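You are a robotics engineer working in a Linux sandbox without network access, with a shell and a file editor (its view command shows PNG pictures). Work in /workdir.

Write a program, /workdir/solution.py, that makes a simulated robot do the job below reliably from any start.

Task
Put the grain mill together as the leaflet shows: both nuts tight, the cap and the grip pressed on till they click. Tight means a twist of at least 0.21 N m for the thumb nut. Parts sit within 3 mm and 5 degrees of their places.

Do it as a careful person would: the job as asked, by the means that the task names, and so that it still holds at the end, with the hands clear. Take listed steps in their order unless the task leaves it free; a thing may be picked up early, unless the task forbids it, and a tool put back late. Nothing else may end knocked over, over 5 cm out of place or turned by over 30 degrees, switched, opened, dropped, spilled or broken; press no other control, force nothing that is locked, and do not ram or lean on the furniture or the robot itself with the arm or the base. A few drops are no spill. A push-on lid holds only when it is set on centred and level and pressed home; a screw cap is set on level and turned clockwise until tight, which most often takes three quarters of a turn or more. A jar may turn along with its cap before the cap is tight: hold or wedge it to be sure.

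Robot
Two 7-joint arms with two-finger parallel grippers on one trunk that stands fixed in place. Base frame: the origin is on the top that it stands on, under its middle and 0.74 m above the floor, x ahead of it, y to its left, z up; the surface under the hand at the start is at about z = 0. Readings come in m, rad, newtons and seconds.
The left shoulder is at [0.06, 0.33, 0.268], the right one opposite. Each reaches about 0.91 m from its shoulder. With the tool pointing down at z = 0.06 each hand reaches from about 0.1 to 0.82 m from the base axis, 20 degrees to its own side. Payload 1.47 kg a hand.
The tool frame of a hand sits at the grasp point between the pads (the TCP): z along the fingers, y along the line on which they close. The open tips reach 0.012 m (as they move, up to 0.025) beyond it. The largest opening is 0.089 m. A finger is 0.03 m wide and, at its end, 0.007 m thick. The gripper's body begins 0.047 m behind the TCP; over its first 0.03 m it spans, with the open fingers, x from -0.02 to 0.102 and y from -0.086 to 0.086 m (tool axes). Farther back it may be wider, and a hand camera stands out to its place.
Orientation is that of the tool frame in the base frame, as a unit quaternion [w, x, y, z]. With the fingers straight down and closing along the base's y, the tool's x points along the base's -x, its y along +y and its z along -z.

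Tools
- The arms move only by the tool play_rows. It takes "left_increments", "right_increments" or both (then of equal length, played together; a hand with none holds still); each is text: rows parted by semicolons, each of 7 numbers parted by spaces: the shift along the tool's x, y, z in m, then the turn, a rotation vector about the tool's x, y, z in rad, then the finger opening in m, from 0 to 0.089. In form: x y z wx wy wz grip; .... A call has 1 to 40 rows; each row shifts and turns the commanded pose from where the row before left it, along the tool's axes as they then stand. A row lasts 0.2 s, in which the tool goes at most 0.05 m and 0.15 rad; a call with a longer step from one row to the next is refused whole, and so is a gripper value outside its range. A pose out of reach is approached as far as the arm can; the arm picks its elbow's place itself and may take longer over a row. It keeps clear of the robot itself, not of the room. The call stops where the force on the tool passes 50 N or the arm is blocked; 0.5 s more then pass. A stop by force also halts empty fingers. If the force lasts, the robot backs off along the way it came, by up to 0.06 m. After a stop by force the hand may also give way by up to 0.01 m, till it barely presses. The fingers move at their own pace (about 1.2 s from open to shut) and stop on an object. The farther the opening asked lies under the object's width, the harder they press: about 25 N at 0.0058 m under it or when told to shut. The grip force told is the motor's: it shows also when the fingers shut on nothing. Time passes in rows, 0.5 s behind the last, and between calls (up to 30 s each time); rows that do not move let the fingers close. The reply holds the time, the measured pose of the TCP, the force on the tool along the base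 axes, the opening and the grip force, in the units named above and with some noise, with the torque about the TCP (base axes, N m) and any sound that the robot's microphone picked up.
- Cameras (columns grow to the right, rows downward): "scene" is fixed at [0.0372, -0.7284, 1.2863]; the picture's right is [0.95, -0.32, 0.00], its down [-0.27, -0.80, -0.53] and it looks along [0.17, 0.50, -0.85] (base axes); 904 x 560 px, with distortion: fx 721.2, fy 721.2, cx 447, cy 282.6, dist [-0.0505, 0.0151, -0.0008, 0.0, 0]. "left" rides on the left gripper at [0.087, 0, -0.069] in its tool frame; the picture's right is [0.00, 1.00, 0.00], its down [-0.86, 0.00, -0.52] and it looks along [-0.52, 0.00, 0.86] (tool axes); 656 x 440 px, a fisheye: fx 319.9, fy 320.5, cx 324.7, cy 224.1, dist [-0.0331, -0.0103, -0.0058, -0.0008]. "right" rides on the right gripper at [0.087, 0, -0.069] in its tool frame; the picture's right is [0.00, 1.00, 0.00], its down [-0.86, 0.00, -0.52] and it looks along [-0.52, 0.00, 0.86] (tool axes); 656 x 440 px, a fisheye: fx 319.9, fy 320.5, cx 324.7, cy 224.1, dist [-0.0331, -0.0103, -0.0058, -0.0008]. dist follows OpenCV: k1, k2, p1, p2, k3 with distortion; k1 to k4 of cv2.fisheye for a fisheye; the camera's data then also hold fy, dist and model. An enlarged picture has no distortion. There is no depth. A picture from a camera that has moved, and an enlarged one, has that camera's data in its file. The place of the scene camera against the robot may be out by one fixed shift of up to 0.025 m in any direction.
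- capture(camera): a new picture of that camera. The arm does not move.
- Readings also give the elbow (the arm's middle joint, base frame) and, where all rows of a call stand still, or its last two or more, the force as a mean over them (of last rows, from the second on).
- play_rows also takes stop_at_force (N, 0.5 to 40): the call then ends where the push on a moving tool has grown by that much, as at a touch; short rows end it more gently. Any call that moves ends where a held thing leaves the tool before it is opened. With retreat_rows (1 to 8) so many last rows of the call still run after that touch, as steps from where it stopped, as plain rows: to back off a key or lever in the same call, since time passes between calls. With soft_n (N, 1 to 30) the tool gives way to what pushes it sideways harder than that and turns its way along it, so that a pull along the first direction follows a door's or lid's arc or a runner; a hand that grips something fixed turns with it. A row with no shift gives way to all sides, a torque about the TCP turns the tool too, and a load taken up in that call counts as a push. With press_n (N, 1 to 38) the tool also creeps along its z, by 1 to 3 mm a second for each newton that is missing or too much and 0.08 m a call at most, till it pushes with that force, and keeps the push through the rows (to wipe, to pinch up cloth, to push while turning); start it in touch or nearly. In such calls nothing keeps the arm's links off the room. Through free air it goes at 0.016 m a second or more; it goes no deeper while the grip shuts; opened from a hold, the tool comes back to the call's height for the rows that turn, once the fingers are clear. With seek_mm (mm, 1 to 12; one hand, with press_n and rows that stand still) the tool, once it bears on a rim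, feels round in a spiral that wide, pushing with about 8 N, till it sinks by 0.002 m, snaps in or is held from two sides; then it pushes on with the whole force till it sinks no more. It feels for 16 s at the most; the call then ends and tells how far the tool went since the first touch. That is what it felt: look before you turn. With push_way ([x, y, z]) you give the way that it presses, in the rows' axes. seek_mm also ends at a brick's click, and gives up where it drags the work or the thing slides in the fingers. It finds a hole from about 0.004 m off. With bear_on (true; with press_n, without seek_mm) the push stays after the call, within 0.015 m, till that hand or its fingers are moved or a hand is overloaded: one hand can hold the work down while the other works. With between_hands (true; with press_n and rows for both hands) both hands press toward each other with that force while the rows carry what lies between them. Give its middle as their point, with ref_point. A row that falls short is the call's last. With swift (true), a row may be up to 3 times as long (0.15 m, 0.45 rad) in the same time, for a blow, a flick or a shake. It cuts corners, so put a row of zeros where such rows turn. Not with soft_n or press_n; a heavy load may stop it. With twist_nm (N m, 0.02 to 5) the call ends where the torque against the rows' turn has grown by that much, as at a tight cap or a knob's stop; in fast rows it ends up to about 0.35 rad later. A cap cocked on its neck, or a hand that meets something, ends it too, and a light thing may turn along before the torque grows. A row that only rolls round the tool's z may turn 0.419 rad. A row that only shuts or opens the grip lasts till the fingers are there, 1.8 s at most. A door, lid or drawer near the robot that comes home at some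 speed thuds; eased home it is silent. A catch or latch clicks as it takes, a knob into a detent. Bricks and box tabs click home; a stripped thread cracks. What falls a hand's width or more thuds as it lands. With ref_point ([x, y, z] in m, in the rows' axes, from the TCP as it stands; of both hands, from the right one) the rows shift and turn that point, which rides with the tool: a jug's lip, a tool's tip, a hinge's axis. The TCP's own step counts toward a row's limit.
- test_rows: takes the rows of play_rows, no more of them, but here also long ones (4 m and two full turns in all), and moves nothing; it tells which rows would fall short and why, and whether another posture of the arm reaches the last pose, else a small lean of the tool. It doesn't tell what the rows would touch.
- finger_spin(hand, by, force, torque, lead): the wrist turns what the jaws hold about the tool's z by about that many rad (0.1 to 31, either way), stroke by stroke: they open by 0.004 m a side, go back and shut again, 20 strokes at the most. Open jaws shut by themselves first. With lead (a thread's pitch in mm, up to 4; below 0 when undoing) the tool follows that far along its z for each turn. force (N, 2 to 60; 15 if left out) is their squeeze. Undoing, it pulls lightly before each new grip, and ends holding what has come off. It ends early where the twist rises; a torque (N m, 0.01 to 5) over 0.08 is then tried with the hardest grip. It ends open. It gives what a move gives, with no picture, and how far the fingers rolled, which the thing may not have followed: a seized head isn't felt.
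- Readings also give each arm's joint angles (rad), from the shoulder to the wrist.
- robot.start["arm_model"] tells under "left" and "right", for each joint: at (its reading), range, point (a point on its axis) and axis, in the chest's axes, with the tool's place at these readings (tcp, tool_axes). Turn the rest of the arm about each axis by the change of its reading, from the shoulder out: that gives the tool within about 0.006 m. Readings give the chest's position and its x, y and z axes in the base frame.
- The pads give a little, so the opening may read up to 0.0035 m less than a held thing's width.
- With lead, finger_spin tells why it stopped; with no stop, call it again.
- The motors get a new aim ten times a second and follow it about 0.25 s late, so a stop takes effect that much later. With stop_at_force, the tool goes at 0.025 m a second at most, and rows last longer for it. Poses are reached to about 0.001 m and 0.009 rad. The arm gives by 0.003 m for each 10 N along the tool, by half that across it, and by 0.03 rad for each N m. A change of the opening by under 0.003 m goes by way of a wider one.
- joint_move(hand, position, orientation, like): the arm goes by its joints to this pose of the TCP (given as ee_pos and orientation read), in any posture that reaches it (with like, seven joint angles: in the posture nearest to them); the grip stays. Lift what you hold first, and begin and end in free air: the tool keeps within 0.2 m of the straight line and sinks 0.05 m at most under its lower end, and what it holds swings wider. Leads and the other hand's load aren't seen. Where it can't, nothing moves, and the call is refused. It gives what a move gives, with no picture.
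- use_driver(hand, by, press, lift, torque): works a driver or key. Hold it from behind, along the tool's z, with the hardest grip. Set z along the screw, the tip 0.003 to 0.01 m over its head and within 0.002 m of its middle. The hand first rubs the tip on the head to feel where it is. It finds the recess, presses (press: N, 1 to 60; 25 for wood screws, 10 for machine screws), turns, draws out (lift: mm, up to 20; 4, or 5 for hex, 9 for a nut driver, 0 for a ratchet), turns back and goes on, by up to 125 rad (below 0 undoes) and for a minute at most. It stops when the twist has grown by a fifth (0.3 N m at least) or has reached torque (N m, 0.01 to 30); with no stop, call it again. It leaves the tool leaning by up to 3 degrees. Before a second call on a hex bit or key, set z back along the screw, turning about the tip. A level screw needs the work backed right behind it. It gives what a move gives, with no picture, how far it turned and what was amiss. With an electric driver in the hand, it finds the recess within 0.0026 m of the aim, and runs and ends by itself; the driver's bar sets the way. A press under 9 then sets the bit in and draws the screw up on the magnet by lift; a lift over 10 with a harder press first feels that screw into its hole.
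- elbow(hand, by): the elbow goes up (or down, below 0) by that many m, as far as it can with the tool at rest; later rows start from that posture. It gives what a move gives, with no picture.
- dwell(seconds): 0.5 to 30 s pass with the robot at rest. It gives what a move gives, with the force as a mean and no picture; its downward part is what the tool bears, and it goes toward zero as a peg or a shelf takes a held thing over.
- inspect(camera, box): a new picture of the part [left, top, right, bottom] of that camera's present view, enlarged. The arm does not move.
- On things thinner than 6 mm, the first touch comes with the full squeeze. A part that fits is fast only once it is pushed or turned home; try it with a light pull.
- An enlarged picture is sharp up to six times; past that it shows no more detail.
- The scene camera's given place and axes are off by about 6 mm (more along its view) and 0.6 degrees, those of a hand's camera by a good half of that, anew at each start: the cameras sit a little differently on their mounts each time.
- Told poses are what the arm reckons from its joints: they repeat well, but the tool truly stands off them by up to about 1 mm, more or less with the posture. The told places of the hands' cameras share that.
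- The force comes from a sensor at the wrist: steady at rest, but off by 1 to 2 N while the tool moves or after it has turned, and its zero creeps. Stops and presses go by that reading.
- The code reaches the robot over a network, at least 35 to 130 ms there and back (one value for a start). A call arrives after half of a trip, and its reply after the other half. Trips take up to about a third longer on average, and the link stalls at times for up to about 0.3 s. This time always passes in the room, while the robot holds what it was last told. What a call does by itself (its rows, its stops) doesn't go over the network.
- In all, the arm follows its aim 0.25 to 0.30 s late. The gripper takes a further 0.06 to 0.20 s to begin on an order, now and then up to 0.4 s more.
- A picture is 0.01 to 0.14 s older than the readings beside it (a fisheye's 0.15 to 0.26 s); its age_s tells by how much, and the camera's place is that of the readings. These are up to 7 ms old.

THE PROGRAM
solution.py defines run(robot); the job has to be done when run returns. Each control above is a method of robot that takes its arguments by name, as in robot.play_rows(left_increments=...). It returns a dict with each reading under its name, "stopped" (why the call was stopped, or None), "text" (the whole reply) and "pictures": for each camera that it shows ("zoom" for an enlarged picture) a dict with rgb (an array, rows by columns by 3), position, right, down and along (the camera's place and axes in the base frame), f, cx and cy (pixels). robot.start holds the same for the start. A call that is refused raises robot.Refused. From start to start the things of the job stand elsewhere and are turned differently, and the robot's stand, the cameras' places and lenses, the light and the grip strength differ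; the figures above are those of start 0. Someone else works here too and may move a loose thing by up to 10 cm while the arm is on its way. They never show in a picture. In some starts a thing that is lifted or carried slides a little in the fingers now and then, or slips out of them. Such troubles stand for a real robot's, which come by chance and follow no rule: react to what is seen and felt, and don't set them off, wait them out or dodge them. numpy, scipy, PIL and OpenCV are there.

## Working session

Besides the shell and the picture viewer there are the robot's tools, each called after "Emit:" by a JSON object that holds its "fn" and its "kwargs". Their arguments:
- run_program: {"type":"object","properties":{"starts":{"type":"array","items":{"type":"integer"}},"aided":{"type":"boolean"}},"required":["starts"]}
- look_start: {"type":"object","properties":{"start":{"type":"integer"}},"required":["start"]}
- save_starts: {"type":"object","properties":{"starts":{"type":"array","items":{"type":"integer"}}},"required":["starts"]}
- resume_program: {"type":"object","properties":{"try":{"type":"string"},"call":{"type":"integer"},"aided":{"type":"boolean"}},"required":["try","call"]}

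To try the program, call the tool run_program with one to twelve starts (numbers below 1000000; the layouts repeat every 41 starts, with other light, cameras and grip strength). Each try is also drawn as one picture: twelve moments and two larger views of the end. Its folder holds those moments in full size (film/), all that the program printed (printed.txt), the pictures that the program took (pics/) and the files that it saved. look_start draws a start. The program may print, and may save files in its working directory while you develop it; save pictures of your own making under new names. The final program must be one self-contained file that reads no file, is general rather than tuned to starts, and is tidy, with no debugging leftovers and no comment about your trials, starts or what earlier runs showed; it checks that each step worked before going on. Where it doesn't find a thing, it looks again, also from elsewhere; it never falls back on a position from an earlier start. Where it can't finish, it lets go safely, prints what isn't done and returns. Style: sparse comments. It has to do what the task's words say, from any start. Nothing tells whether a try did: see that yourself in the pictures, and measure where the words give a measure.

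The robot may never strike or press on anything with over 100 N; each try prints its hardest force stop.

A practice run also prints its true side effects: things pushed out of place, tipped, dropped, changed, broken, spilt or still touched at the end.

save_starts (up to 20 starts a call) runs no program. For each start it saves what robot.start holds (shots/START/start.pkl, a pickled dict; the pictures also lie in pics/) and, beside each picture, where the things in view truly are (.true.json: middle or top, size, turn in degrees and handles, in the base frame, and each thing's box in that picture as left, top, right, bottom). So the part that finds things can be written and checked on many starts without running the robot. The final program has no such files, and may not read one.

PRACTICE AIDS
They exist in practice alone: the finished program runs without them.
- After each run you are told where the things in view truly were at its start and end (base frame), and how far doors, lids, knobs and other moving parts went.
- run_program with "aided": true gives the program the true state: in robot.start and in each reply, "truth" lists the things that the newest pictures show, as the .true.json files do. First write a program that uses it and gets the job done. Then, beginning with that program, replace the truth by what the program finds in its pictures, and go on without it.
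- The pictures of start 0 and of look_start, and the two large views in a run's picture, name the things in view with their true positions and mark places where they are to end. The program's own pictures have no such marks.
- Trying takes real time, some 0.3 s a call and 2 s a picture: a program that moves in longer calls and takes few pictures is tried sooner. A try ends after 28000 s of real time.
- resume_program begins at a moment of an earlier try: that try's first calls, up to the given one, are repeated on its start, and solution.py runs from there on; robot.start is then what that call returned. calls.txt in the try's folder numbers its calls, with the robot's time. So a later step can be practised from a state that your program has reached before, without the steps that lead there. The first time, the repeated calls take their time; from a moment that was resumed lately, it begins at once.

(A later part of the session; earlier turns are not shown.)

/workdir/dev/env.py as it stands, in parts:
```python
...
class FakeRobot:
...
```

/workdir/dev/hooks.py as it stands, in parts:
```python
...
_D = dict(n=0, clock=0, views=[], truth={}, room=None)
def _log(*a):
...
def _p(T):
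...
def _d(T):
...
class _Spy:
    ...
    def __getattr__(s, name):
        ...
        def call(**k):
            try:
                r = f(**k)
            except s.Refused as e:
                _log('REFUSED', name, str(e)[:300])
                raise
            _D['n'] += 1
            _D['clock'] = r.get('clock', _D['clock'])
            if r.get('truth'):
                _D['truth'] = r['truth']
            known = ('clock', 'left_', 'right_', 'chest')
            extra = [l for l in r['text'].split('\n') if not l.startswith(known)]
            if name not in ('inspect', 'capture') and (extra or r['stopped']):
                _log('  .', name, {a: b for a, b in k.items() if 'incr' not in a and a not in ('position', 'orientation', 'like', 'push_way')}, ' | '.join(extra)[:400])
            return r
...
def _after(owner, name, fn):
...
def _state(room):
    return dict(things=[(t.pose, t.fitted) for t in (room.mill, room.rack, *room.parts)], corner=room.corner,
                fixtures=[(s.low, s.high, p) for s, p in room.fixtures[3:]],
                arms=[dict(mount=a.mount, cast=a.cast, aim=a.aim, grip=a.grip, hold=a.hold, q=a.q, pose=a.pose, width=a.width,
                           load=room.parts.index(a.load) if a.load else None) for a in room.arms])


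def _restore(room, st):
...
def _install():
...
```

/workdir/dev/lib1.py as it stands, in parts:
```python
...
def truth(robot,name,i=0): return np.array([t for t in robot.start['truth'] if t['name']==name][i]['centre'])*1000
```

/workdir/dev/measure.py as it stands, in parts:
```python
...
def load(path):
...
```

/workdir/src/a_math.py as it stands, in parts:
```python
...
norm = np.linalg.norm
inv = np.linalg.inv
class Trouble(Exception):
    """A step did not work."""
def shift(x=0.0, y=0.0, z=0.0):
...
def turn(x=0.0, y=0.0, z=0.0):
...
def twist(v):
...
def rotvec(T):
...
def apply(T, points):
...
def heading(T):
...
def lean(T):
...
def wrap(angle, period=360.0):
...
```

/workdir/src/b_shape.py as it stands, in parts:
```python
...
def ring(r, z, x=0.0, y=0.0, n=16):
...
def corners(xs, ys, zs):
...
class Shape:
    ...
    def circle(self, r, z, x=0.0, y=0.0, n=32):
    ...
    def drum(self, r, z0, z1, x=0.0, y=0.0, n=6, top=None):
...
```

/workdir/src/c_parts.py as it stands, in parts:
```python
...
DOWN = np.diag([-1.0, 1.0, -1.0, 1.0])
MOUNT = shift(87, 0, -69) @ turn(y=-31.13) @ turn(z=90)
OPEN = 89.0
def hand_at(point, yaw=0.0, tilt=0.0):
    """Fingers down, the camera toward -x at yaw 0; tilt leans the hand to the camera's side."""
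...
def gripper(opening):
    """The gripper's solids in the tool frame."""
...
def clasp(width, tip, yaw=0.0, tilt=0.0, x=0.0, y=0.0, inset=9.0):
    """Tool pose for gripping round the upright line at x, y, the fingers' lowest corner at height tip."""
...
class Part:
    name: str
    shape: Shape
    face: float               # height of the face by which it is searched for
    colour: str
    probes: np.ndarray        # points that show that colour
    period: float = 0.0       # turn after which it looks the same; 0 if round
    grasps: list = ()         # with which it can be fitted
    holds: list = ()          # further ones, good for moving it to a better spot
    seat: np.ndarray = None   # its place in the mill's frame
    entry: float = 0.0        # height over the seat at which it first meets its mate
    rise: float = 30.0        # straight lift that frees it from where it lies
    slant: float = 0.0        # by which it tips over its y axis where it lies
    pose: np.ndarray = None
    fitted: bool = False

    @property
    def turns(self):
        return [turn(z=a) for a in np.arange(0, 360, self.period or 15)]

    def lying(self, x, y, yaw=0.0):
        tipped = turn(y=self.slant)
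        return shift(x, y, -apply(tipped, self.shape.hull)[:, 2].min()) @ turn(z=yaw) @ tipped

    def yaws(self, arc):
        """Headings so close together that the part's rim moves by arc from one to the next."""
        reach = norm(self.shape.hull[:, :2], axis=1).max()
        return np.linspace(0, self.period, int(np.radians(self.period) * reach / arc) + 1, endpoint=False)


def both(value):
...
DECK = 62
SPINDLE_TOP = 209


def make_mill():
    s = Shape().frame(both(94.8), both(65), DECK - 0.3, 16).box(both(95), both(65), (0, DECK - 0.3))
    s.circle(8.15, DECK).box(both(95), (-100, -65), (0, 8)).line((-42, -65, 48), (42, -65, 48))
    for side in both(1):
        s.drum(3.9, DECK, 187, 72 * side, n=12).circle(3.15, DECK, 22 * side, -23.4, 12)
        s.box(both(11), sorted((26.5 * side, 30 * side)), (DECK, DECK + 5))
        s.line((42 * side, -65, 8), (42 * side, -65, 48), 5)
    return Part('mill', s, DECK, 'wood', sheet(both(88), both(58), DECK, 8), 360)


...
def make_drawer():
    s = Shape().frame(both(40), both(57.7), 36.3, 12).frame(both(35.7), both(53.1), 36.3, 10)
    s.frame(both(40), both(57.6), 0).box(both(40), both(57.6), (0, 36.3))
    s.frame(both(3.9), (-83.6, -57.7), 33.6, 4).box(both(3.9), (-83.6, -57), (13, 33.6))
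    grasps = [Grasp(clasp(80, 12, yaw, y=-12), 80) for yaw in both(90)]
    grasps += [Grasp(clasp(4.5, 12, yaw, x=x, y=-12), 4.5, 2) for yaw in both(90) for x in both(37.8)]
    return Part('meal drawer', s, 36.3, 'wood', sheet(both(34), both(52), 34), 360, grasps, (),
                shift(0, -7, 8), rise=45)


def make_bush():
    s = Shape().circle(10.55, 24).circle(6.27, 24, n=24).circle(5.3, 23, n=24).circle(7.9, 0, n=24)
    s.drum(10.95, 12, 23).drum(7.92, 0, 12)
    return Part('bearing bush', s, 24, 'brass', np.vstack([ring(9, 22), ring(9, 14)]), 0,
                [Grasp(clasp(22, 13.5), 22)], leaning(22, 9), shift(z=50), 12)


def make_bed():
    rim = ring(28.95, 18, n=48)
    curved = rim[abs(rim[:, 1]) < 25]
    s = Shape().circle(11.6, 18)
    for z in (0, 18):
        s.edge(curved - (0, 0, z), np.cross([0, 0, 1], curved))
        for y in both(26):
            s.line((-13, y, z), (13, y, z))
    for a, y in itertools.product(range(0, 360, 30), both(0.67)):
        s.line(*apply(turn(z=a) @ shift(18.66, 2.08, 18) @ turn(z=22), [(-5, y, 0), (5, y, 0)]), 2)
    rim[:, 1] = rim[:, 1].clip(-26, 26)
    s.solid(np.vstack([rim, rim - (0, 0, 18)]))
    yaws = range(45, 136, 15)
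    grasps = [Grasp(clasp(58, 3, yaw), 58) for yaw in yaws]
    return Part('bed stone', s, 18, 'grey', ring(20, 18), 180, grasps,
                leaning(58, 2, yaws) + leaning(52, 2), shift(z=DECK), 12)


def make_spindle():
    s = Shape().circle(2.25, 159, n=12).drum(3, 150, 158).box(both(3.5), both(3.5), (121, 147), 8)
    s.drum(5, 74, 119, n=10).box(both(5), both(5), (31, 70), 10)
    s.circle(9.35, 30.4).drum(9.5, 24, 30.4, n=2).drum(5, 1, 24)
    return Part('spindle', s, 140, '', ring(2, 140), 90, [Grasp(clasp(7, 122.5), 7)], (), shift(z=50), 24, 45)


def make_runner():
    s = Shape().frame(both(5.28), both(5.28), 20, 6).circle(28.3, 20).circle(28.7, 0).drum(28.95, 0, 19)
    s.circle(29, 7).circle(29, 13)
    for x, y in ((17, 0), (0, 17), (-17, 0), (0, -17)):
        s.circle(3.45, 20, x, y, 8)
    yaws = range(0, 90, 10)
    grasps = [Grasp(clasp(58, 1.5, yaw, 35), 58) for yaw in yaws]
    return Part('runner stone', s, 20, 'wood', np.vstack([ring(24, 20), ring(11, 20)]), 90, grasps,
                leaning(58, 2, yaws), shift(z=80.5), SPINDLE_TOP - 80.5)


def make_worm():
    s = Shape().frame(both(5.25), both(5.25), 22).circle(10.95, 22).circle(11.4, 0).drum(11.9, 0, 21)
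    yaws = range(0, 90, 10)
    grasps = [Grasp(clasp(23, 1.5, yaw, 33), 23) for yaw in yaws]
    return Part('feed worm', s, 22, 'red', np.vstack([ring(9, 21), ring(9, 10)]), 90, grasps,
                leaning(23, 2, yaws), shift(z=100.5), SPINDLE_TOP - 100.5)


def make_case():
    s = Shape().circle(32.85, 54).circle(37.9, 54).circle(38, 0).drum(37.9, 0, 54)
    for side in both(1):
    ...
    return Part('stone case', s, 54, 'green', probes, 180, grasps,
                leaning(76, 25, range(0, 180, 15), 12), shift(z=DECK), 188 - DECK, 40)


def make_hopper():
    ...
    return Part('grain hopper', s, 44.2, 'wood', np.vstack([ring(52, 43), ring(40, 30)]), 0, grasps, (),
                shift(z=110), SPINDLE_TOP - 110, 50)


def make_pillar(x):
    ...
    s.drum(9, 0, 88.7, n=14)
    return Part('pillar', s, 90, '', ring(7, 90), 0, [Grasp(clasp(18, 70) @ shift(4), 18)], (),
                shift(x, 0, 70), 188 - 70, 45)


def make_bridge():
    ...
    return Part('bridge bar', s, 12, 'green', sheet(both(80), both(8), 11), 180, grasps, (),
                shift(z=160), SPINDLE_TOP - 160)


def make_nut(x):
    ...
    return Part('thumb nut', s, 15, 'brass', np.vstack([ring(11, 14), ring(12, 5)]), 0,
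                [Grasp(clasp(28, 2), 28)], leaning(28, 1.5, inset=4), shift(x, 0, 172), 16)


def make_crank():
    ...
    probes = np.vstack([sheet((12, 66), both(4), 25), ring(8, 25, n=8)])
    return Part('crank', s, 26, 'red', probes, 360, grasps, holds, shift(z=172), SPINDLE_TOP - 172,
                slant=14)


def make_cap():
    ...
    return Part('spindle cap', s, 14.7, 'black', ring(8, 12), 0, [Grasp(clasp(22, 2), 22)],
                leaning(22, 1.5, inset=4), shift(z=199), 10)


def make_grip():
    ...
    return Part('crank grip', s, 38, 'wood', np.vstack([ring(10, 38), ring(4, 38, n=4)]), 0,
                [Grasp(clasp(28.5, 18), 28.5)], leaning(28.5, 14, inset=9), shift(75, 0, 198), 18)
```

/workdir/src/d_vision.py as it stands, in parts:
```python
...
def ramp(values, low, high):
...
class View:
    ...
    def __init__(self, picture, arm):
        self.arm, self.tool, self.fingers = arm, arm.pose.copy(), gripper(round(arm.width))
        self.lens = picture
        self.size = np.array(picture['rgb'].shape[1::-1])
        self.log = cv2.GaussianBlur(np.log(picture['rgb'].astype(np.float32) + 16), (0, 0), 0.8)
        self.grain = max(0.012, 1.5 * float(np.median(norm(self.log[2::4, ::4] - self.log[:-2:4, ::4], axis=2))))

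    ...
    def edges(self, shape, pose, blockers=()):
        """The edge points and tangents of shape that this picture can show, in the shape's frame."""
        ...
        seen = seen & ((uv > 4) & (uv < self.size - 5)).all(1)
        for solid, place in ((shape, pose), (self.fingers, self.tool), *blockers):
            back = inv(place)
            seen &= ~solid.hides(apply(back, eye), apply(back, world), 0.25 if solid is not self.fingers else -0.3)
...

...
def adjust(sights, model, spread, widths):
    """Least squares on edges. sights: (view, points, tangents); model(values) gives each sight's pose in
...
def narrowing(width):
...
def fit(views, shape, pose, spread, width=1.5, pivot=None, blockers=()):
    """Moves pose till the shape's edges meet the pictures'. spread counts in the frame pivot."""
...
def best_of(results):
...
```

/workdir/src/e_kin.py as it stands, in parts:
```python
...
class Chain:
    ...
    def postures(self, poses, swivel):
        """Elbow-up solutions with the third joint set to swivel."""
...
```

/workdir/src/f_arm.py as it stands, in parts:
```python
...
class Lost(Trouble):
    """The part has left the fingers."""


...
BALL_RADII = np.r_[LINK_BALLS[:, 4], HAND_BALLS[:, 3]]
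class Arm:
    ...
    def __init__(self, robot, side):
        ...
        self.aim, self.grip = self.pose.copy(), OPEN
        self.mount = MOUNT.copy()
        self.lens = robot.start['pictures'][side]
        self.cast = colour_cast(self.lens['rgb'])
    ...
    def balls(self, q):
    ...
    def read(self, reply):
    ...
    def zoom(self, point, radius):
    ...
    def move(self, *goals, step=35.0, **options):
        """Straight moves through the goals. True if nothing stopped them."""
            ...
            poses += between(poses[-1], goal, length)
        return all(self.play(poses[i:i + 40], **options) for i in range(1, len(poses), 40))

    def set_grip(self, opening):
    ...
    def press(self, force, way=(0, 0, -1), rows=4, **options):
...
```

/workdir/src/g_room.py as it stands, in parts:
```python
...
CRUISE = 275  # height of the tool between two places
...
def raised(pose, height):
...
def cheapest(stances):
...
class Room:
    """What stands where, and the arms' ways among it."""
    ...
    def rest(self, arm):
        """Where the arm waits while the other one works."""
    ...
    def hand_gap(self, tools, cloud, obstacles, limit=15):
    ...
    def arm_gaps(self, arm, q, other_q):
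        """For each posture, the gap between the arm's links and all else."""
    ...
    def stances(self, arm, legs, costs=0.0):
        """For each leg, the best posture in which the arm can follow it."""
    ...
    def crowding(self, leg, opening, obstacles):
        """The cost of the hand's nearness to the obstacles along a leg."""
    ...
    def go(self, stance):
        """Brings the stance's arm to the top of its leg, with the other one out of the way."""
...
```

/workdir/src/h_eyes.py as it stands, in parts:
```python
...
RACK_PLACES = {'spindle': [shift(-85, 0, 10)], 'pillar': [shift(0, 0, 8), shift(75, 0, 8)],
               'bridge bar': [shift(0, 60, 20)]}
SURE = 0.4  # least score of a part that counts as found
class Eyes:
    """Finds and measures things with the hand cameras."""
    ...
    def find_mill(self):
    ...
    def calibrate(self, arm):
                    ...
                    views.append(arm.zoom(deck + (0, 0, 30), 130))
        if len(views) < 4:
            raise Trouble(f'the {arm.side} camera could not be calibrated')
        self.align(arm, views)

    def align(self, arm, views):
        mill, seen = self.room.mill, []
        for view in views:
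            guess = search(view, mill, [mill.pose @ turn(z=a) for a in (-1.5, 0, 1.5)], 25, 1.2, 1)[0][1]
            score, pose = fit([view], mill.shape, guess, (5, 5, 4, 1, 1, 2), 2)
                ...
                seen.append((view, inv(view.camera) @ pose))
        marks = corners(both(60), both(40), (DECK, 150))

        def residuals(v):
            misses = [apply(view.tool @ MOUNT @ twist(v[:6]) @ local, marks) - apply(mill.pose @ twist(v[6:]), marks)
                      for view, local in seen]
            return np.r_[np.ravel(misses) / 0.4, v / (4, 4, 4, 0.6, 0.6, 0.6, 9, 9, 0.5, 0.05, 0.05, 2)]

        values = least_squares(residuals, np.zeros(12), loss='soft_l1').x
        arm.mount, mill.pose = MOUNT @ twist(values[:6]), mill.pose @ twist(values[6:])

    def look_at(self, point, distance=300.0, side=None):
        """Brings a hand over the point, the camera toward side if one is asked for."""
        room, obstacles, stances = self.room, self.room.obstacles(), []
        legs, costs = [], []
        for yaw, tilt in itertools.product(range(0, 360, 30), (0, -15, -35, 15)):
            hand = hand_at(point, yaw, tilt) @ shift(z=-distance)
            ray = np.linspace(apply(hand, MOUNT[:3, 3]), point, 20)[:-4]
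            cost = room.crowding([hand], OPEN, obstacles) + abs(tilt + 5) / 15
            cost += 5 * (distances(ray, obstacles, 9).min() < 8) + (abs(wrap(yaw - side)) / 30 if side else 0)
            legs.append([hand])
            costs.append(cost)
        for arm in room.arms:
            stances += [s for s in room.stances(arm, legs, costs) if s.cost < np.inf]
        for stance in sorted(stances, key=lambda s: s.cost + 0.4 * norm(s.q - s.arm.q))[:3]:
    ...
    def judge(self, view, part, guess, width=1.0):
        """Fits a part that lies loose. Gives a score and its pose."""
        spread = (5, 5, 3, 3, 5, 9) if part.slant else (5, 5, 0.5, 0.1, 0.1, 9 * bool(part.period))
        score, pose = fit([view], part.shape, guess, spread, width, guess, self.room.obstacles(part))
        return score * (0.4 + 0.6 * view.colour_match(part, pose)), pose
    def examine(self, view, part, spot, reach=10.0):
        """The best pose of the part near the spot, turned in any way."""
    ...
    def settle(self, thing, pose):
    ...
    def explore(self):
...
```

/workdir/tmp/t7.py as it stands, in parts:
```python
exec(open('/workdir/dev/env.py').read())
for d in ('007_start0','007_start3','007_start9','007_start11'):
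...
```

```bash
cd /workdir && python - <<'E'
p='src/h_eyes.py'; s=open(p).read()
a=s.index("        marks = corners"); b=s.index("    def look_at")
s=s[:a]+"""        marks = corners(both(60), both(40), (DECK, 150))
        spread = (5, 5, 9, 0.6, 0.6, 0.6, 9, 9, 0.3, 0.03, 0.03, 2)

        def misses(v):
            gaps = [apply(view.tool @ MOUNT @ twist(v[:6]) @ local, marks) - apply(level @ twist(v[6:]), marks)
                    for view, local in seen]
            return np.r_[np.ravel(gaps), v / spread]

        def model(v):
            mount, base = MOUNT @ twist(rough[:6] + v[:6]), level @ twist(rough[6:] + v[6:12])
            return [inv(view.tool @ twist(w) @ mount) @ base for view, w in zip(views, v[12:].reshape(-1, 6))]

        if len(seen) < 4:
            raise Trouble(f'the {arm.side} camera could not be calibrated')
        rough = least_squares(misses, np.zeros(12), loss='soft_l1').x
        arm.mount = MOUNT @ twist(rough[:6])
        sights = [(view, *view.edges(mill.shape, level @ twist(rough[6:]))) for view in views]
        play = [np.repeat((0.15, 0.03), 3) * (1 if lean(view.tool) > 170 else 3) for view in views]
        values = rough + adjust(sights, model, np.r_[spread, np.ravel(play)], narrowing(1))[0][:12]
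        arm.mount, mill.pose = MOUNT @ twist(values[:6]), level @ twist(values[6:])
        arm.base = mill.pose

"""+s[b:]
s=s.replace("""        if len(views) < 4:
            raise Trouble(f'the {arm.side} camera could not be calibrated')
        self.align""","        self.align")
s=s.replace("""        mill, seen = self.room.mill, []
""","""        mill, seen = self.room.mill, []
        level = mill.lying(*mill.pose[:2, 3], heading(mill.pose))
""")
s=s.rstrip()+'''

    def close_up(self, arm, part, pose, margin=10.0):
        return arm.zoom(apply(pose, part.shape.middle), 1.1 * part.shape.radius + margin)

    def track(self, arm, part):
        """Measures a loose part anew. It may have been moved in the meantime."""
        view = self.close_up(arm, part, part.pose, 15)
        results = [self.judge(view, part, part.pose, 1.5)]
        if results[0][0] < 0.6 and part.name in RACK_PLACES:
            results += [self.judge(view, part, shift(*way) @ part.pose, 1.5) for way in ring(2.5, 0, n=6)]
        elif results[0][0] < 0.6:
            results.append(self.examine(view, part, part.pose[:3, 3]))
        score, pose = best_of(results)
        if score < 0.8 * SURE:
            raise Lost('it is no longer where it was')
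        part.pose = min((pose @ t for t in part.turns), key=lambda p: norm(rotvec(inv(part.pose) @ p)))

    def sight_load(self, arm):
        """Measures how the part sits in the fingers."""
        part, pose = arm.load, arm.pose @ arm.hold
        view = self.close_up(arm, part, pose)
        spread = (0.7, 0.3, 0.7, 0.3, 1.5, 1.0)
        results = [fit([view], part.shape, shift(z=-drop) @ pose, spread, 1.2, arm.pose) for drop in (0, 3, 6, 9)]
        score, pose = best_of([(results[0][0] + 0.05, results[0][1]), *results[1:]])
        if score > SURE:
            arm.hold = inv(arm.pose) @ pose
        return score

    def sight_mill(self, arm, views):
        """Measures where the mill, with all that is on it, stands by this arm's present reckoning."""
        room, mill = self.room, self.room.mill
        score, pose = fit(views, mill.shape, arm.base, (0.7, 0.7, 0.5, 0.05, 0.05, 0.2), 1.2,
                          arm.base @ shift(z=DECK), room.obstacles(mill))
        change = (pose if score > SURE else arm.base) @ inv(mill.pose)
        for thing in (mill, *(part for part in room.parts if part.fitted)):
            thing.pose = change @ thing.pose
        return score

    def sight_fitted(self, part, views, spread=(0.5, 0.5, 1.5, 1.5, 1.5, 3)):
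        spread = np.multiply(spread, (1, 1, 1, 1, 1, bool(part.period)))
        tilts = [np.eye(4)] + [turn(*way) for way in ring(1.1, 0, n=6) if part.name == 'spindle']
        score, pose = best_of([fit(views, part.shape, part.pose @ tilt, spread, 1.2, part.pose,
                                   self.room.obstacles(part)) for tilt in tilts])
        if score > 0.8 * SURE:
            part.pose = pose
        return score


'''
s=s.replace("""        spread = (5, 5, 3, 3, 5, 9) if part.slant else (5, 5, 0.5, 0.1, 0.1, 9 * bool(part.period))
""","""        tip = 1.0 if part.name in RACK_PLACES else 0.1
        spread = (5, 5, 3, 3, 5, 9) if part.slant else (3, 3, 0.4, tip, tip, 9 * bool(part.period))
""")
open(p,'w').write(s)
p='src/c_parts.py'; s=open(p).read()
s=s.replace("s.drum(3.9, DECK, 187, 72 * side, n=12).circle(3.15, DECK, 22 * side, -23.4, 12)","s.drum(3.9, DECK, 187, 72 * side, n=12).circle(3.1, 188, 72 * side, n=16)\n        s.circle(3.15, DECK, 22 * side, -23.4, 12)")
s=s.replace("    entry: float = 0.0        # height over the seat at which it first meets its mate\n","    gates: tuple = (0,)       # heights over the seat at which it meets a step of its mate, highest first\n")
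for a,b in (("shift(z=50), 12)","shift(z=50), (12,))"),("shift(z=DECK), 12)","shift(z=DECK), (12, 5))"),("shift(z=50), 24, 45)","shift(z=50), (24,), 45)"),
 ("shift(z=80.5), SPINDLE_TOP - 80.5)","shift(z=80.5), (128, 118, 90, 43))"),("shift(z=100.5), SPINDLE_TOP - 100.5)","shift(z=100.5), (108, 98, 70, 23))"),
 ("shift(z=DECK), 188 - DECK, 40)","shift(z=DECK), (126,), 40)"),("shift(z=110), SPINDLE_TOP - 110, 50)","shift(z=110), (99, 6), 50)"),
 ("shift(x, 0, 70), 188 - 70, 45)","shift(x, 0, 70), (118,), 45)"),("shift(z=160), SPINDLE_TOP - 160)","shift(z=160), (49, 39, 28, 11))"),
 ("shift(x, 0, 172), 16)","shift(x, 0, 172), (16,))"),("shift(z=172), SPINDLE_TOP - 172,\n                slant=14)","shift(z=172), (37, 27), slant=14)"),
 ("shift(z=199), 10)","shift(z=199), (10,))"),("shift(75, 0, 198), 18)","shift(75, 0, 198), (18,))"),("SPINDLE_TOP = 209\n",""),("shift(0, -7, 8)","shift(0, -7.4, 8)")):
    assert a in s,a; s=s.replace(a,b)
open(p,'w').write(s)
p='src/d_vision.py'; s=open(p).read()
s=s.replace("""        self.lens = picture
""","""        self.lens = picture
        self.load = [(arm.load.shape, arm.pose @ arm.hold)] if arm.load else []
""")
s=s.replace("""        for solid, place in ((shape, pose), (self.fingers, self.tool), *blockers):
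""","""        load = [held for held in self.load if held[0] is not shape]
        for solid, place in ((shape, pose), (self.fingers, self.tool), *load, *blockers):
""")
open(p,'w').write(s)
p='src/f_arm.py'; s=open(p).read()
s=s.replace("        self.mount = MOUNT.copy()\n","        self.mount, self.base = MOUNT.copy(), None\n")
s=s.replace('"""The part has left the fingers."""','"""A part is not where it was thought to be."""')
s=s.replace("""        return all(self.play(poses[i:i + 40], **options) for i in range(1, len(poses), 40))
""","""        return self.follow(poses[1:], **options)

    def follow(self, poses, **options):
        return all(self.play(poses[i:i + 40], **options) for i in range(0, len(poses), 40))
""")
open(p,'w').write(s)
E
cat > src/i_job.py <<'E'
# ---------------------------------------------------------------- the job

ON_SPINDLE = ('runner stone', 'feed worm', 'bridge bar', 'crank', 'spindle cap')
KEYED = ('runner stone', 'feed worm', 'crank')
DRAWER_OUT, DRAWER_HALF = 121, 62  # how far the drawer stands out before the slot, and when it is let go


def picking_leg(hand, part, pose):
    near = hand @ shift(z=-45)
    hang = hand[2, 3] - apply(pose, part.shape.hull)[:, 2].min()
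    return [raised(near, CRUISE - 15 + hang), near, hand]


def fitting_leg(hand, part, pose):
    if part.name == 'meal drawer':
        out, half = (shift(*-pose[:3, 1] * far) @ hand for far in (DRAWER_OUT, DRAWER_HALF))
        return [raised(out, CRUISE), shift(z=25) @ out, out, half]
    near = shift(z=part.gates[0] + 28) @ hand
    return [raised(shift(z=45) @ near, CRUISE - 15 + hand[2, 3] - pose[2, 3]), near, hand]


class Job:
    def __init__(self, robot):
        self.room = Room(robot)
        self.eyes = Eyes(self.room)

    def options(self, part, grasps, poses, make_leg):
        """For each arm and grasp, the best stance for the part at any of the poses."""
        room, obstacles, best = self.room, self.room.obstacles(part), {}
        cases = [(grasp, make_leg(pose @ grasp.pose, part, pose)) for grasp in grasps for pose in poses]
        costs = [grasp.cost + room.crowding(leg, grasp.opening, obstacles) for grasp, leg in cases]
        for arm in room.arms:
            for (grasp, _), stance in zip(cases, room.stances(arm, [leg for _, leg in cases], costs)):
                if stance.cost < getattr(best.get((arm, grasp)), 'cost', np.inf):
                    best[arm, grasp] = stance
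        return best

    def plan(self, part):
        """The grasp and the two stances with which one hand takes the part and fits it, or None."""
        seat = self.room.mill.pose @ part.seat
        picks = self.options(part, part.grasps, [part.pose @ t for t in part.turns], picking_leg)
        places = self.options(part, part.grasps, [seat @ t for t in part.turns], fitting_leg)
        plans = [(key[1], picks[key], places[key]) for key in picks if key in places]
        return min(plans, key=lambda plan: plan[1].cost + plan[2].cost, default=None)

    def pick(self, part, grasp, stance):
        arm = self.room.go(stance)
        part.pose = stance.leg[-1] @ inv(grasp.pose)
        self.eyes.track(arm, part)
        arm.grip = grasp.opening
        arm.move(picking_leg(part.pose @ grasp.pose, part, part.pose)[1])
        self.eyes.track(arm, part)
        hand = part.pose @ grasp.pose
        if not arm.move(hand @ shift(z=-6), hand, step=(5, 1.5), stop_at_force=6):
            if norm(arm.pose[:3, 3] - hand[:3, 3]) > 3:
                raise Lost('the fingers met something on their way to it')
            arm.move(shift(z=1) @ arm.aim)
        arm.set_grip(grasp.width - 12)
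        if not -4.2 < arm.width - grasp.width < 2.5:
            raise Lost('the fingers did not close on it')
        arm.load, arm.hold, arm.clamp = part, inv(grasp.pose), arm.width
        arm.move(shift(z=part.rise) @ arm.aim, raised(arm.aim, stance.leg[0][2, 3]), step=(8, 35))

    def release(self, arm, opening):
        part, arm.load = arm.load, None
        part.pose = arm.pose @ arm.hold
        arm.set_grip(opening)
        arm.move(arm.aim @ shift(z=-45), step=10)

    def course(self, part, seat):
        """Gives the part's pose at each height over its seat, to suit how its mate stands."""
        room, aside, twisted = self.room, np.zeros(3), 0.0
        if part.name in ON_SPINDLE:
            spindle = room.part('spindle').pose
            aside = (apply(spindle, (0, 0, 159)) - seat[:3, 3]) * (1, 1, 0)
            twisted = wrap(heading(spindle) - heading(seat), 90) * (part.name in KEYED)
        if part.name == 'crank grip':
            seat = shift(*apply(room.part('crank').pose, (75, 0, 43)) - (0, 0, 17) - seat[:3, 3]) @ seat
        return lambda height: (shift(*aside * ramp(height - part.gates[0], -30, -12))
                               @ seat @ shift(z=height) @ turn(z=twisted))

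    def line_up(self, part, stance):
        """Comes down to just over the mate, measuring it and the held part. Gives the part's course."""
        room, eyes, arm = self.room, self.eyes, stance.arm
        way_round = inv(room.mill.pose @ part.seat) @ stance.leg[-1] @ arm.hold
        way_round = turn(z=heading(way_round))
        mouth = apply(room.mill.pose @ part.seat, (0, 0, part.gates[0] - 10))
        views = [arm.zoom(apply(room.mill.pose, (0, 0, 100)), 125)]
        mate = room.part('crank' if part.name == 'crank grip' else 'spindle')
        loose = part.name in (*ON_SPINDLE, 'crank grip')
        if loose:
            views.append(arm.zoom(mouth, 45))
        eyes.sight_load(arm)
        arm.move(room.mill.pose @ part.seat @ way_round @ shift(z=part.gates[0] + 28) @ inv(arm.hold))
        views.append(arm.zoom(mouth, 110 if part.shape.radius > 50 and not loose else 50))
        eyes.sight_mill(arm, views)
        if loose:
            eyes.sight_fitted(mate, views, (0.3, 0.3, 0.3, 1, 1, 2))
        eyes.sight_load(arm)
        return self.course(part, room.mill.pose @ part.seat @ way_round)

    def sink(self, arm, part, course, goal=-2.5):
        """Lowers the part along its course till it touches. Gives its height over the seat."""
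        heights = [self.height(arm, course)]
        while heights[-1] > goal:
            slow = any(-3.5 < heights[-1] - gate < 6 for gate in (*part.gates, 0))
            heights.append(heights[-1] - (1.2 if slow else 4))
        arm.follow([course(h) @ inv(arm.hold) for h in heights[1:]], stop_at_force=5)
        return self.height(arm, course)

    def height(self, arm, course):
        if arm.width < arm.clamp - 2.5:
            raise Lost('it slipped out of the fingers')
        return (arm.pose @ arm.hold)[2, 3] - course(0)[2, 3]

    def insert(self, part, stance):
        arm, course = stance.arm, self.line_up(part, stance)
        for _ in range(4):
            if self.sink(arm, part, course) < 1.8:
                return
            arm.press(8, seek_mm=3)
        raise Trouble('it does not go down to its seat')

    def slide_in(self, part, stance):
        room, eyes, arm = self.room, self.eyes, stance.arm
        views = [arm.zoom(apply(room.mill.pose, (0, 0, 100)), 125)]
        eyes.sight_load(arm)
        arm.move(stance.leg[1])
        eyes.sight_mill(arm, [*views, arm.zoom(apply(room.mill.pose, (0, -30, 60)), 110)])
        eyes.sight_load(arm)
        out, mouth, half = (room.mill.pose @ part.seat @ shift(0, -far, 1.5) @ inv(arm.hold)
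                            for far in (DRAWER_OUT, DRAWER_OUT - 12, DRAWER_HALF))
        if not arm.move(out, mouth, half, step=(3, 1.5, 4), stop_at_force=6):
            raise Trouble('it does not go into the slot')

    def push_home(self, part):
        room, seat = self.room, self.room.mill.pose @ part.seat
        out = -(inv(seat) @ part.pose)[1, 3]
        legs = []
        for yaw, thick in ((0, 7), (180, 7), (90, 15.5), (270, 15.5)):
            start, end = (seat @ clasp(0, 14, yaw, y=-83.6 - thick - far) for far in (out + 6, -4))
            legs.append([raised(start, CRUISE), start, end])
        stance = cheapest([s for arm in room.arms for s in
                           room.stances(arm, legs, [room.crowding(leg, 0, room.obstacles(part)) for leg in legs])])
        arm = room.go(stance)
        arm.set_grip(0)
        high, start, end = stance.leg
        arm.move(shift(z=40) @ start)
        if not arm.move(start, step=5, stop_at_force=6):
            raise Trouble('the fingers met something before the drawer')
        arm.move(shift(*-9 * seat[:3, 1]) @ end, end, step=(5, 1), stop_at_force=5)
        part.pose = seat
        arm.move(shift(*-12 * seat[:3, 1]) @ arm.aim)
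        arm.move(shift(z=70) @ arm.aim)
        return arm

    def screw_on(self, part, stance):
        arm, course = stance.arm, self.line_up(part, stance)
        self.sink(arm, part, course)
        for _ in range(6):
            arm.read(arm.robot.finger_spin(hand=arm.side, by=31, force=20, torque=0.3, lead=1.25))
            arm.aim = arm.pose.copy()
            if arm.reply['stopped'] or 'twist' in arm.reply['text']:
                return

    def click_on(self, part, stance):
        arm, course = stance.arm, self.line_up(part, stance)
        self.sink(arm, part, course)
        arm.press(25, rows=10)

    def confirm(self, arm, part):
        """Backs away and checks in two pictures that the part sits in its place."""
        room, views = self.room, [self.eyes.close_up(arm, part, part.pose)]
        arm.grip = OPEN
        arm.move(raised(shift(z=40) @ arm.aim, CRUISE))
        score = self.eyes.sight_fitted(part, [*views, self.eyes.close_up(arm, part, part.pose)])
        off = inv(room.mill.pose @ part.seat) @ part.pose
        if score < 0.8 * SURE or norm(off[:3, 3]) > 5 or lean(off) > 4:
            raise Trouble('it is not in its place')
        part.fitted = True

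    def fit_part(self, part):
        plan = self.plan(part)
        if plan is None:
            raise Trouble('no hand can take it to its place')
        grasp, start, goal = plan
        self.pick(part, grasp, start)
        arm = self.room.go(goal)
        method = {'meal drawer': self.slide_in, 'thumb nut': self.screw_on, 'spindle cap': self.click_on,
                  'crank grip': self.click_on}.get(part.name, self.insert)
        method(part, goal)
        self.release(arm, grasp.opening)
        if part.name == 'meal drawer':
            arm.move(raised(arm.aim, CRUISE))
            arm = self.push_home(part)
        self.confirm(arm, part)


E
cat >> dev/hooks.py <<'E'
    M = lambda T: _d(inv(_D['room'].mill.pose) @ T)
    _after(Eyes, 'track', lambda r, e, a, part: _log('track', part.name, _p(part.pose)))
    _after(Eyes, 'judge', lambda r, e, v, part, g, w=1: w == 1.5 and _log('  judge', part.name, f'{r[0]:.2f}', _d(inv(g) @ r[1])))
    _after(Eyes, 'sight_load', lambda r, e, a: _log('sight_load', f'{r:.2f}', _d(a.hold @ _D['grasp'].pose), 'w', round(a.width, 1)))
    _after(Eyes, 'sight_mill', lambda r, e, a, v: _log('sight_mill', f'{r:.2f}', _d(inv(a.base) @ e.room.mill.pose)))
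    _after(Eyes, 'sight_fitted', lambda r, e, part, *a: _log('sight_fitted', part.name, f'{r:.2f}', M(part.pose)))
    def on_play(r, a, poses, **k):
        _log('  play', a.side, len(poses), {x: y for x, y in k.items() if x != 'push_way'}, r, 'at', a.pose[:3, 3], 'err', a.pose[:3, 3] - poses[-1][:3, 3], rotvec(a.pose @ inv(poses[-1])), 'F', a.force, 'w', round(a.width, 1),
             *(('part', M(a.pose @ a.hold)) if a.load else ()))
    _after(Arm, 'play', on_play)
    def on_plan(r, j, part):
        _log('PLAN', part.name, r and (r[1].arm.side, part.grasps.index(r[0]), round(r[1].cost, 1), round(r[2].cost, 1), round(heading(r[1].leg[-1] @ DOWN)), round(heading(r[2].leg[-1] @ DOWN))))
    _after(Job, 'plan', on_plan)
    old_pick = Job.pick
    def pick(j, part, grasp, stance):
        _D['grasp'] = grasp
        return old_pick(j, part, grasp, stance)
    Job.pick = pick
    old_fit = Job.fit_part
    def fit_part(j, part):
        _log('=====', part.name)
        _pk.dump(_state(j.room), open(f"state_{_D['n']}.pkl", 'wb'))
        return old_fit(j, part)
    Job.fit_part = fit_part
E
sed -i "s/known = ('clock', 'left_', 'right_', 'chest')/known = ('clock', 'left_', 'right_', 'chest', 'left joints allow', 'right joints allow')/" dev/hooks.py
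cat > dev/main_job.py <<'E'


def run(robot):
    _install()
    spy = _Spy(robot)
    resume = globals().get('_RESUME')
    if resume:
        n, start, st = _pk.loads(_zl.decompress(_b64.b64decode(resume)))
        spy.start = dict(start, **{k: v for k, v in robot.start.items() if k != 'pictures'})
        _D['n'] = n
    _pk.dump(dict(spy.start), open('start.pkl', 'wb'))
    job = Job(spy)
    t = time.time()
    try:
        if resume:
            _restore(job.room, st)
        else:
            job.eyes.explore()
        for part in job.room.parts[:globals().get('_UPTO', 99)]:
            if not part.fitted:
                job.fit_part(part)
    except Exception as e:
        _log(_tb.format_exc())
        print('FAIL', repr(e))
    print('END', round(time.time() - t), sum(p.fitted for p in job.room.parts))
E
sed -i "s/arms=\[dict(mount=a.mount,/arms=[dict(base=a.base, mount=a.mount,/" dev/hooks.py
cat > dev/resume.py <<'E'
# resume.py RUN N [UPTO] -> tmp/resume.py
import sys,pickle,zlib,base64,glob
d=glob.glob(f'/workdir/runs/{sys.argv[1]}')[0]; n=int(sys.argv[2])
start=pickle.load(open(d+'/start.pkl','rb')); start.pop('truth',None)
for p in start['pictures'].values(): p['rgb']=p['rgb']*0
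b=base64.b64encode(zlib.compress(pickle.dumps((n,start,pickle.load(open(f'{d}/state_{n}.pkl','rb')))))).decode()
open('/workdir/tmp/resume.py','w').write(f'\n_RESUME = "{b}"\n'+(f'_UPTO={sys.argv[3]}\n' if len(sys.argv)>3 else ''))
E
cat >> dev/env.py <<'E'
def true_job(s):
    rb=FakeRobot(s); job=Job(rb); room=job.room; job.eyes.find_mill(); T=truth(s)
    for a in room.arms: a.base=room.mill.pose
    br=[t for t in T if t['name']=='bridge bar'][0]
    job.eyes.settle(room.rack,shift(br['centre'][0]*1000,br['centre'][1]*1000)@turn(z=br['yaw'])@shift(0,-60))
    for t in T:
        p=[p for p in room.parts if p.name==t['name'] and p.pose is None]
        if p:
            p=p[0]; P=p.lying(0,0,t['yaw']); c=np.multiply(t['centre'],1000)-apply(P,p.shape.middle); p.pose=shift(*c[:2])@P
    return job
E
cat > tmp/t8.py <<'E'
exec(open('/workdir/dev/env.py').read())
for s in map(int,sys.argv[1:]):
    job=true_job(s); room=job.room; o=[]; t=time.time()
    for part in room.parts:
        if part.pose is not None:
            r=job.plan(part)
            o.append(part.name.split()[-1][:4]+':'+(f"{r[1].arm.side[0]}{part.grasps.index(r[0])} {r[1].cost:.0f}/{r[2].cost:.0f}" if r else 'NONE'))
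        part.pose=room.mill.pose@part.seat
    print(s,'|'.join(o),round(time.time()-t),flush=True)
E
export OMP_NUM_THREADS=1 OPENBLAS_NUM_THREADS=1; python tmp/t8.py 0 1 2 3 4 5 6 7 8 9 > tmp/o1.txt & python tmp/t8.py 10 11 12 13 14 15 16 17 18 19 > tmp/o2.txt; wait; cat tmp/o1.txt tmp/o2.txt
```

```text
0 draw:l0 3/9|bush:l0 2/8|ston:r1 3/5|spin:r0 0/0|ston:l0 1/2|worm:r1 1/6|case:NONE|hopp:l0 0/0|pill:r0 1/3|pill:r0 1/3|bar:r0 0/3|nut:NONE|nut:NONE|cran:l3 7/2|cap:r0 1/1|grip:r0 0/0 7
1 draw:r1 4/8|bush:l0 1/9|ston:l5 0/5|spin:l0 3/0|ston:l0 2/2|worm:l1 1/6|case:NONE|hopp:l0 0/0|pill:NONE|pill:r0 6/3|bar:r0 4/3|nut:r0 1/1|nut:l0 4/1|cran:NONE|cap:r0 0/1|grip:l0 3/0 7
2 draw:l2 3/10|bush:r0 4/8|ston:NONE|spin:r0 0/0|ston:r0 0/2|worm:r1 0/6|case:NONE|hopp:l0 1/0|pill:r0 0/3|pill:r0 0/3|bar:r0 0/3|nut:r0 4/1|nut:NONE|cran:l3 7/3|cap:l0 1/2|grip:r0 2/0 7
3 draw:NONE|bush:r0 1/8|ston:r5 10/5|spin:l0 0/1|ston:l0 6/2|worm:l1 3/6|case:NONE|hopp:l1 0/0|pill:l0 2/8|pill:NONE|bar:l0 2/5|nut:l0 12/5|nut:l0 3/1|cran:r0 2/1|cap:NONE|grip:NONE 7
4 draw:l1 1/9|bush:r0 1/8|ston:r1 6/5|spin:r0 0/0|ston:l0 4/2|worm:l8 0/7|case:NONE|hopp:l1 0/0|pill:r0 0/3|pill:r0 0/3|bar:r0 0/3|nut:r0 3/2|nut:l0 2/1|cran:r1 3/1|cap:NONE|grip:l0 0/0 7
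5 draw:l1 2/8|bush:l0 0/8|ston:l5 2/5|spin:r0 0/0|ston:r0 4/2|worm:r1 1/6|case:NONE|hopp:l0 0/0|pill:r0 0/3|pill:r0 0/3|bar:r0 0/3|nut:l0 3/1|nut:NONE|cran:NONE|cap:l0 5/2|grip:NONE 6
6 draw:l0 1/8|bush:NONE|ston:r2 6/9|spin:r0 4/0|ston:r0 3/2|worm:l8 0/6|case:NONE|hopp:l1 0/0|pill:r0 4/3|pill:r0 3/5|bar:r0 2/3|nut:NONE|nut:NONE|cran:l0 10/2|cap:r0 4/1|grip:NONE 6
7 draw:l1 1/11|bush:l0 1/9|ston:r5 3/5|spin:r0 0/0|ston:l0 5/2|worm:r1 0/6|case:NONE|hopp:l1 0/0|pill:r0 0/4|pill:r0 1/3|bar:r0 0/3|nut:l0 4/2|nut:NONE|cran:r2 5/2|cap:l0 1/1|grip:NONE 5
8 draw:l0 3/9|bush:r0 0/8|ston:NONE|spin:r0 0/0|ston:l0 2/2|worm:r0 2/6|case:NONE|hopp:l1 0/0|pill:r0 0/3|pill:r0 1/3|bar:r0 0/3|nut:r0 3/2|nut:NONE|cran:r1 0/1|cap:l0 2/1|grip:NONE 6
9 draw:l0 1/8|bush:NONE|ston:r5 2/5|spin:r0 1/0|ston:r8 6/4|worm:l0 0/6|case:NONE|hopp:l0 0/0|pill:r0 2/3|pill:r0 1/3|bar:r0 0/3|nut:NONE|nut:NONE|cran:NONE|cap:l0 4/1|grip:l0 3/0 6
10 draw:l1 1/9|bush:r0 2/9|ston:r5 1/6|spin:r0 2/0|ston:l0 4/2|worm:r1 1/6|case:NONE|hopp:l0 0/0|pill:r0 2/3|pill:r0 1/4|bar:r0 1/3|nut:NONE|nut:r0 2/2|cran:NONE|cap:r0 5/1|grip:NONE 9
11 draw:l2 3/10|bush:NONE|ston:l1 3/5|spin:r0 2/0|ston:r0 2/2|worm:r1 0/6|case:NONE|hopp:l0 1/0|pill:r0 2/3|pill:r0 1/5|bar:r0 1/3|nut:NONE|nut:r0 1/2|cran:l1 7/1|cap:NONE|grip:NONE 6
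12 draw:l0 0/9|bush:r0 1/9|ston:NONE|spin:r0 4/0|ston:NONE|worm:r1 8/6|case:NONE|hopp:l1 1/0|pill:r0 5/3|pill:r0 4/5|bar:r0 3/4|nut:r0 2/1|nut:NONE|cran:NONE|cap:NONE|grip:r0 2/1 6
13 draw:l0 1/8|bush:l0 1/8|ston:l5 2/5|spin:r0 1/0|ston:l0 3/2|worm:r8 0/6|case:NONE|hopp:l0 0/0|pill:r0 2/3|pill:r0 2/4|bar:r0 1/3|nut:r0 3/1|nut:r0 3/1|cran:NONE|cap:NONE|grip:NONE 8
14 draw:l1 1/8|bush:l0 4/8|ston:NONE|spin:r0 0/0|ston:l0 0/2|worm:r0 2/6|case:NONE|hopp:l0 0/0|pill:r0 1/3|pill:r0 1/3|bar:r0 0/3|nut:NONE|nut:l0 2/1|cran:r3 7/2|cap:NONE|grip:r0 0/0 7
15 draw:l0 1/11|bush:r0 2/8|ston:NONE|spin:l0 0/0|ston:l0 3/2|worm:l0 0/6|case:NONE|hopp:l1 0/0|pill:l0 1/4|pill:r0 2/3|bar:r0 1/3|nut:r0 1/2|nut:NONE|cran:r0 8/1|cap:l0 2/1|grip:NONE 6
16 draw:l1 2/9|bush:r0 0/8|ston:r5 3/5|spin:r0 0/0|ston:l0 0/2|worm:l8 1/7|case:NONE|hopp:l0 0/0|pill:r0 0/3|pill:r0 0/3|bar:r0 0/3|nut:NONE|nut:r0 4/1|cran:l1 3/1|cap:r0 4/1|grip:l0 4/0 6
17 draw:l1 1/9|bush:r0 8/8|ston:r5 2/5|spin:r0 0/0|ston:r0 3/2|worm:l0 2/6|case:NONE|hopp:l0 0/0|pill:r0 1/3|pill:r0 1/3|bar:r1 0/3|nut:r0 0/2|nut:NONE|cran:r0 3/1|cap:NONE|grip:NONE 6
18 draw:l0 1/11|bush:l0 0/9|ston:NONE|spin:l0 1/0|ston:l0 0/2|worm:l1 1/6|case:NONE|hopp:l0 0/0|pill:l0 2/3|pill:r0 1/3|bar:r0 0/4|nut:l0 0/1|nut:NONE|cran:l3 5/2|cap:r0 3/2|grip:r0 1/0 6
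19 draw:l1 8/9|bush:l0 1/8|ston:r1 1/6|spin:r0 4/0|ston:NONE|worm:NONE|case:NONE|hopp:l0 0/1|pill:r0 3/3|pill:r0 2/5|bar:r0 2/4|nut:r0 3/1|nut:NONE|cran:r2 7/2|cap:r0 4/1|grip:r0 0/1 6
```

```bash
cd /workdir && cat > tmp/t9.py <<'E'
exec(open('/workdir/dev/env.py').read())
def why(s,k):
    job=true_job(s); room=job.room
    for p in room.parts[:k]: p.pose=room.mill.pose@p.seat
    part=room.parts[k]; names=['pole','colL','colR','front','left','leaf']+[t.name for t in (room.mill,room.rack,*room.parts) if t.pose is not None and t is not part]
    print(s,part.name,_p(part.pose))
    for mk,P in ((picking_leg,part.pose),(fitting_leg,room.mill.pose@part.seat)):
        print('  ',mk.__name__,[(a.side,part.grasps.index(g),round(st.cost,1)) for (a,g),st in job.options(part,part.grasps,[P@t for t in part.turns],mk).items()])
        o=[]
        for g in part.grasps:
            for t in part.turns:
                gaps=[room.hand_gap([P@t@g.pose],gripper(g.opening).cloud,[ob]) for ob in room.obstacles(part)]
                o.append((round(float(min(gaps)),1),names[np.argmin(gaps)]))
        print('    ',sorted(o)[::-1][:6])
    return job
why(1,8); why(3,9); job=why(0,6); room=job.room; c=room.parts[6]
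for tilt in (20,25,30,35,40):
  for tip in (14,22,30):
    o=[]
    for inset in (8,14):
      for a in (0,14):
        H=room.mill.pose@c.seat@clasp(76,tip,90+a,tilt,inset=inset); o.append([round(float(room.hand_gap([H],gripper(86).cloud,[(t.shape,t.pose)])),1) for t in (room.mill,room.parts[3])])
    print(tilt,tip,o)
E
python tmp/t9.py
```

```text
1 pillar (259.10 -279.45 8.00 h-79.0 l0.0)
   picking_leg []
     [(15.0, 'pole'), (15.0, 'pole'), (15.0, 'pole'), (15.0, 'pole'), (15.0, 'pole'), (15.0, 'pole')]
   fitting_leg [('left', 0, np.float64(4.2)), ('right', 0, np.float64(2.8))]
     [(5.1, 'grain hopper'), (1.5, 'grain hopper'), (1.5, 'grain hopper'), (0.2, 'grain hopper'), (0.2, 'grain hopper'), (0.2, 'grain hopper')]
3 pillar (238.42 -294.86 8.00 h-92.0 l0.0)
   picking_leg []
     [(15.0, 'pole'), (15.0, 'pole'), (15.0, 'pole'), (15.0, 'pole'), (15.0, 'pole'), (15.0, 'pole')]
   fitting_leg [('left', 0, np.float64(2.7)), ('right', 0, np.float64(4.5))]
     [(5.1, 'grain hopper'), (1.5, 'grain hopper'), (1.5, 'grain hopper'), (0.2, 'grain hopper'), (0.2, 'grain hopper'), (0.2, 'grain hopper')]
0 stone case (279.00 468.00 0.00 h-35.0 l0.0)
   picking_leg []
     [(15.0, 'pole'), (15.0, 'pole'), (15.0, 'pole'), (15.0, 'pole'), (15.0, 'pole'), (15.0, 'pole')]
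   fitting_leg []
     [(-0.3, 'spindle'), (-0.3, 'spindle'), (-0.3, 'spindle'), (-0.3, 'spindle'), (-0.3, 'spindle'), (-0.3, 'spindle')]
20 14 [[-2.8, -3.1], [-2.5, -3.2], [2.8, -2.1], [-2.4, -2.3]]
20 22 [[-2.8, -3.0], [-2.5, -3.0], [2.8, -2.1], [-2.4, -2.3]]
20 30 [[-2.8, -3.0], [-2.5, -3.0], [2.8, -1.4], [-2.4, -1.4]]
25 14 [[2.2, -0.8], [-1.4, -0.7], [6.0, -0.2], [-1.5, -0.6]]
25 22 [[2.2, -0.7], [-1.4, -0.7], [6.0, 0.8], [-1.5, 0.8]]
25 30 [[2.2, -0.7], [-1.4, -0.7], [6.0, 0.7], [-1.5, 0.6]]
30 14 [[5.2, -2.1], [-2.1, -2.0], [9.7, -0.3], [-2.5, -0.3]]
30 22 [[5.2, -1.4], [-2.1, -1.4], [9.7, -0.3], [-2.5, -0.3]]
30 30 [[5.2, 2.1], [-2.1, 2.1], [9.7, 3.8], [-2.5, 3.9]]
35 14 [[8.6, 3.4], [-2.4, 2.8], [11.2, 8.9], [-0.2, 7.0]]
35 22 [[8.6, 3.9], [-2.4, 3.9], [11.2, 9.4], [-0.2, 8.2]]
35 30 [[8.6, 5.2], [-2.4, 5.2], [11.2, 9.5], [-0.2, 9.7]]
40 14 [[11.2, 13.8], [-0.2, 11.4], [11.7, 15.0], [2.5, 15.0]]
40 22 [[11.2, 13.8], [-0.2, 11.7], [11.7, 15.0], [2.5, 15.0]]
40 30 [[11.2, 14.4], [-0.2, 14.2], [11.7, 15.0], [2.5, 15.0]]
```

```bash
cd /workdir && cat > tmp/t10.py <<'E'
exec(open('/workdir/dev/env.py').read())
job=true_job(0); room=job.room; a=room.arms[1]
for p in (room.rack,*room.parts): p.pose=None
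for z in (25,100,200,280,360):
  o=[]
  for r in (120,150,180,210,240):
    P=hand_at((60+r,-330,z),180)[None]; q,sl=a.chain.postures(P,0); b=a.balls(q)
    own = norm(b[:, 14:, None] - b[:, None, :4], axis=3) - BALL_RADII[:4] - BALL_RADII[14:, None]
    o.append(f"r{r} sl{sl[0]:.2f} q4 {q[0,3]:.2f} gap{room.arm_gaps(a,q,room.rest(room.arms[0]).q)[0]:.0f} own{own.min():.0f}")
  print(z,' | '.join(o))
E
python tmp/t10.py
```

```text
25 r120 sl-1.00 q4 3.40 gap-34 own-34 | r150 sl-0.22 q4 3.38 gap-31 own-31 | r180 sl-0.11 q4 3.26 gap-1 own-1 | r210 sl0.00 q4 3.16 gap29 own29 | r240 sl0.10 q4 3.06 gap59 own59
100 r120 sl-0.16 q4 3.32 gap-15 own-15 | r150 sl-0.09 q4 3.25 gap3 own3 | r180 sl-0.01 q4 3.17 gap25 own25 | r210 sl0.07 q4 3.09 gap50 own50 | r240 sl0.16 q4 3.00 gap62 own77
200 r120 sl0.17 q4 2.99 gap5 own23 | r150 sl0.20 q4 2.96 gap17 own52 | r180 sl0.25 q4 2.91 gap30 own82 | r210 sl0.30 q4 2.86 gap42 own111 | r240 sl0.37 q4 2.79 gap52 own137
280 r120 sl0.44 q4 2.72 gap15 own37 | r150 sl0.46 q4 2.70 gap25 own64 | r180 sl0.49 q4 2.67 gap34 own91 | r210 sl0.54 q4 2.62 gap43 own120 | r240 sl0.59 q4 2.57 gap51 own148
360 r120 sl0.72 q4 2.44 gap27 own87 | r150 sl0.73 q4 2.42 gap34 own107 | r180 sl0.76 q4 2.40 gap41 own130 | r210 sl0.80 q4 2.36 gap48 own154 | r240 sl0.85 q4 2.31 gap54 own179
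```

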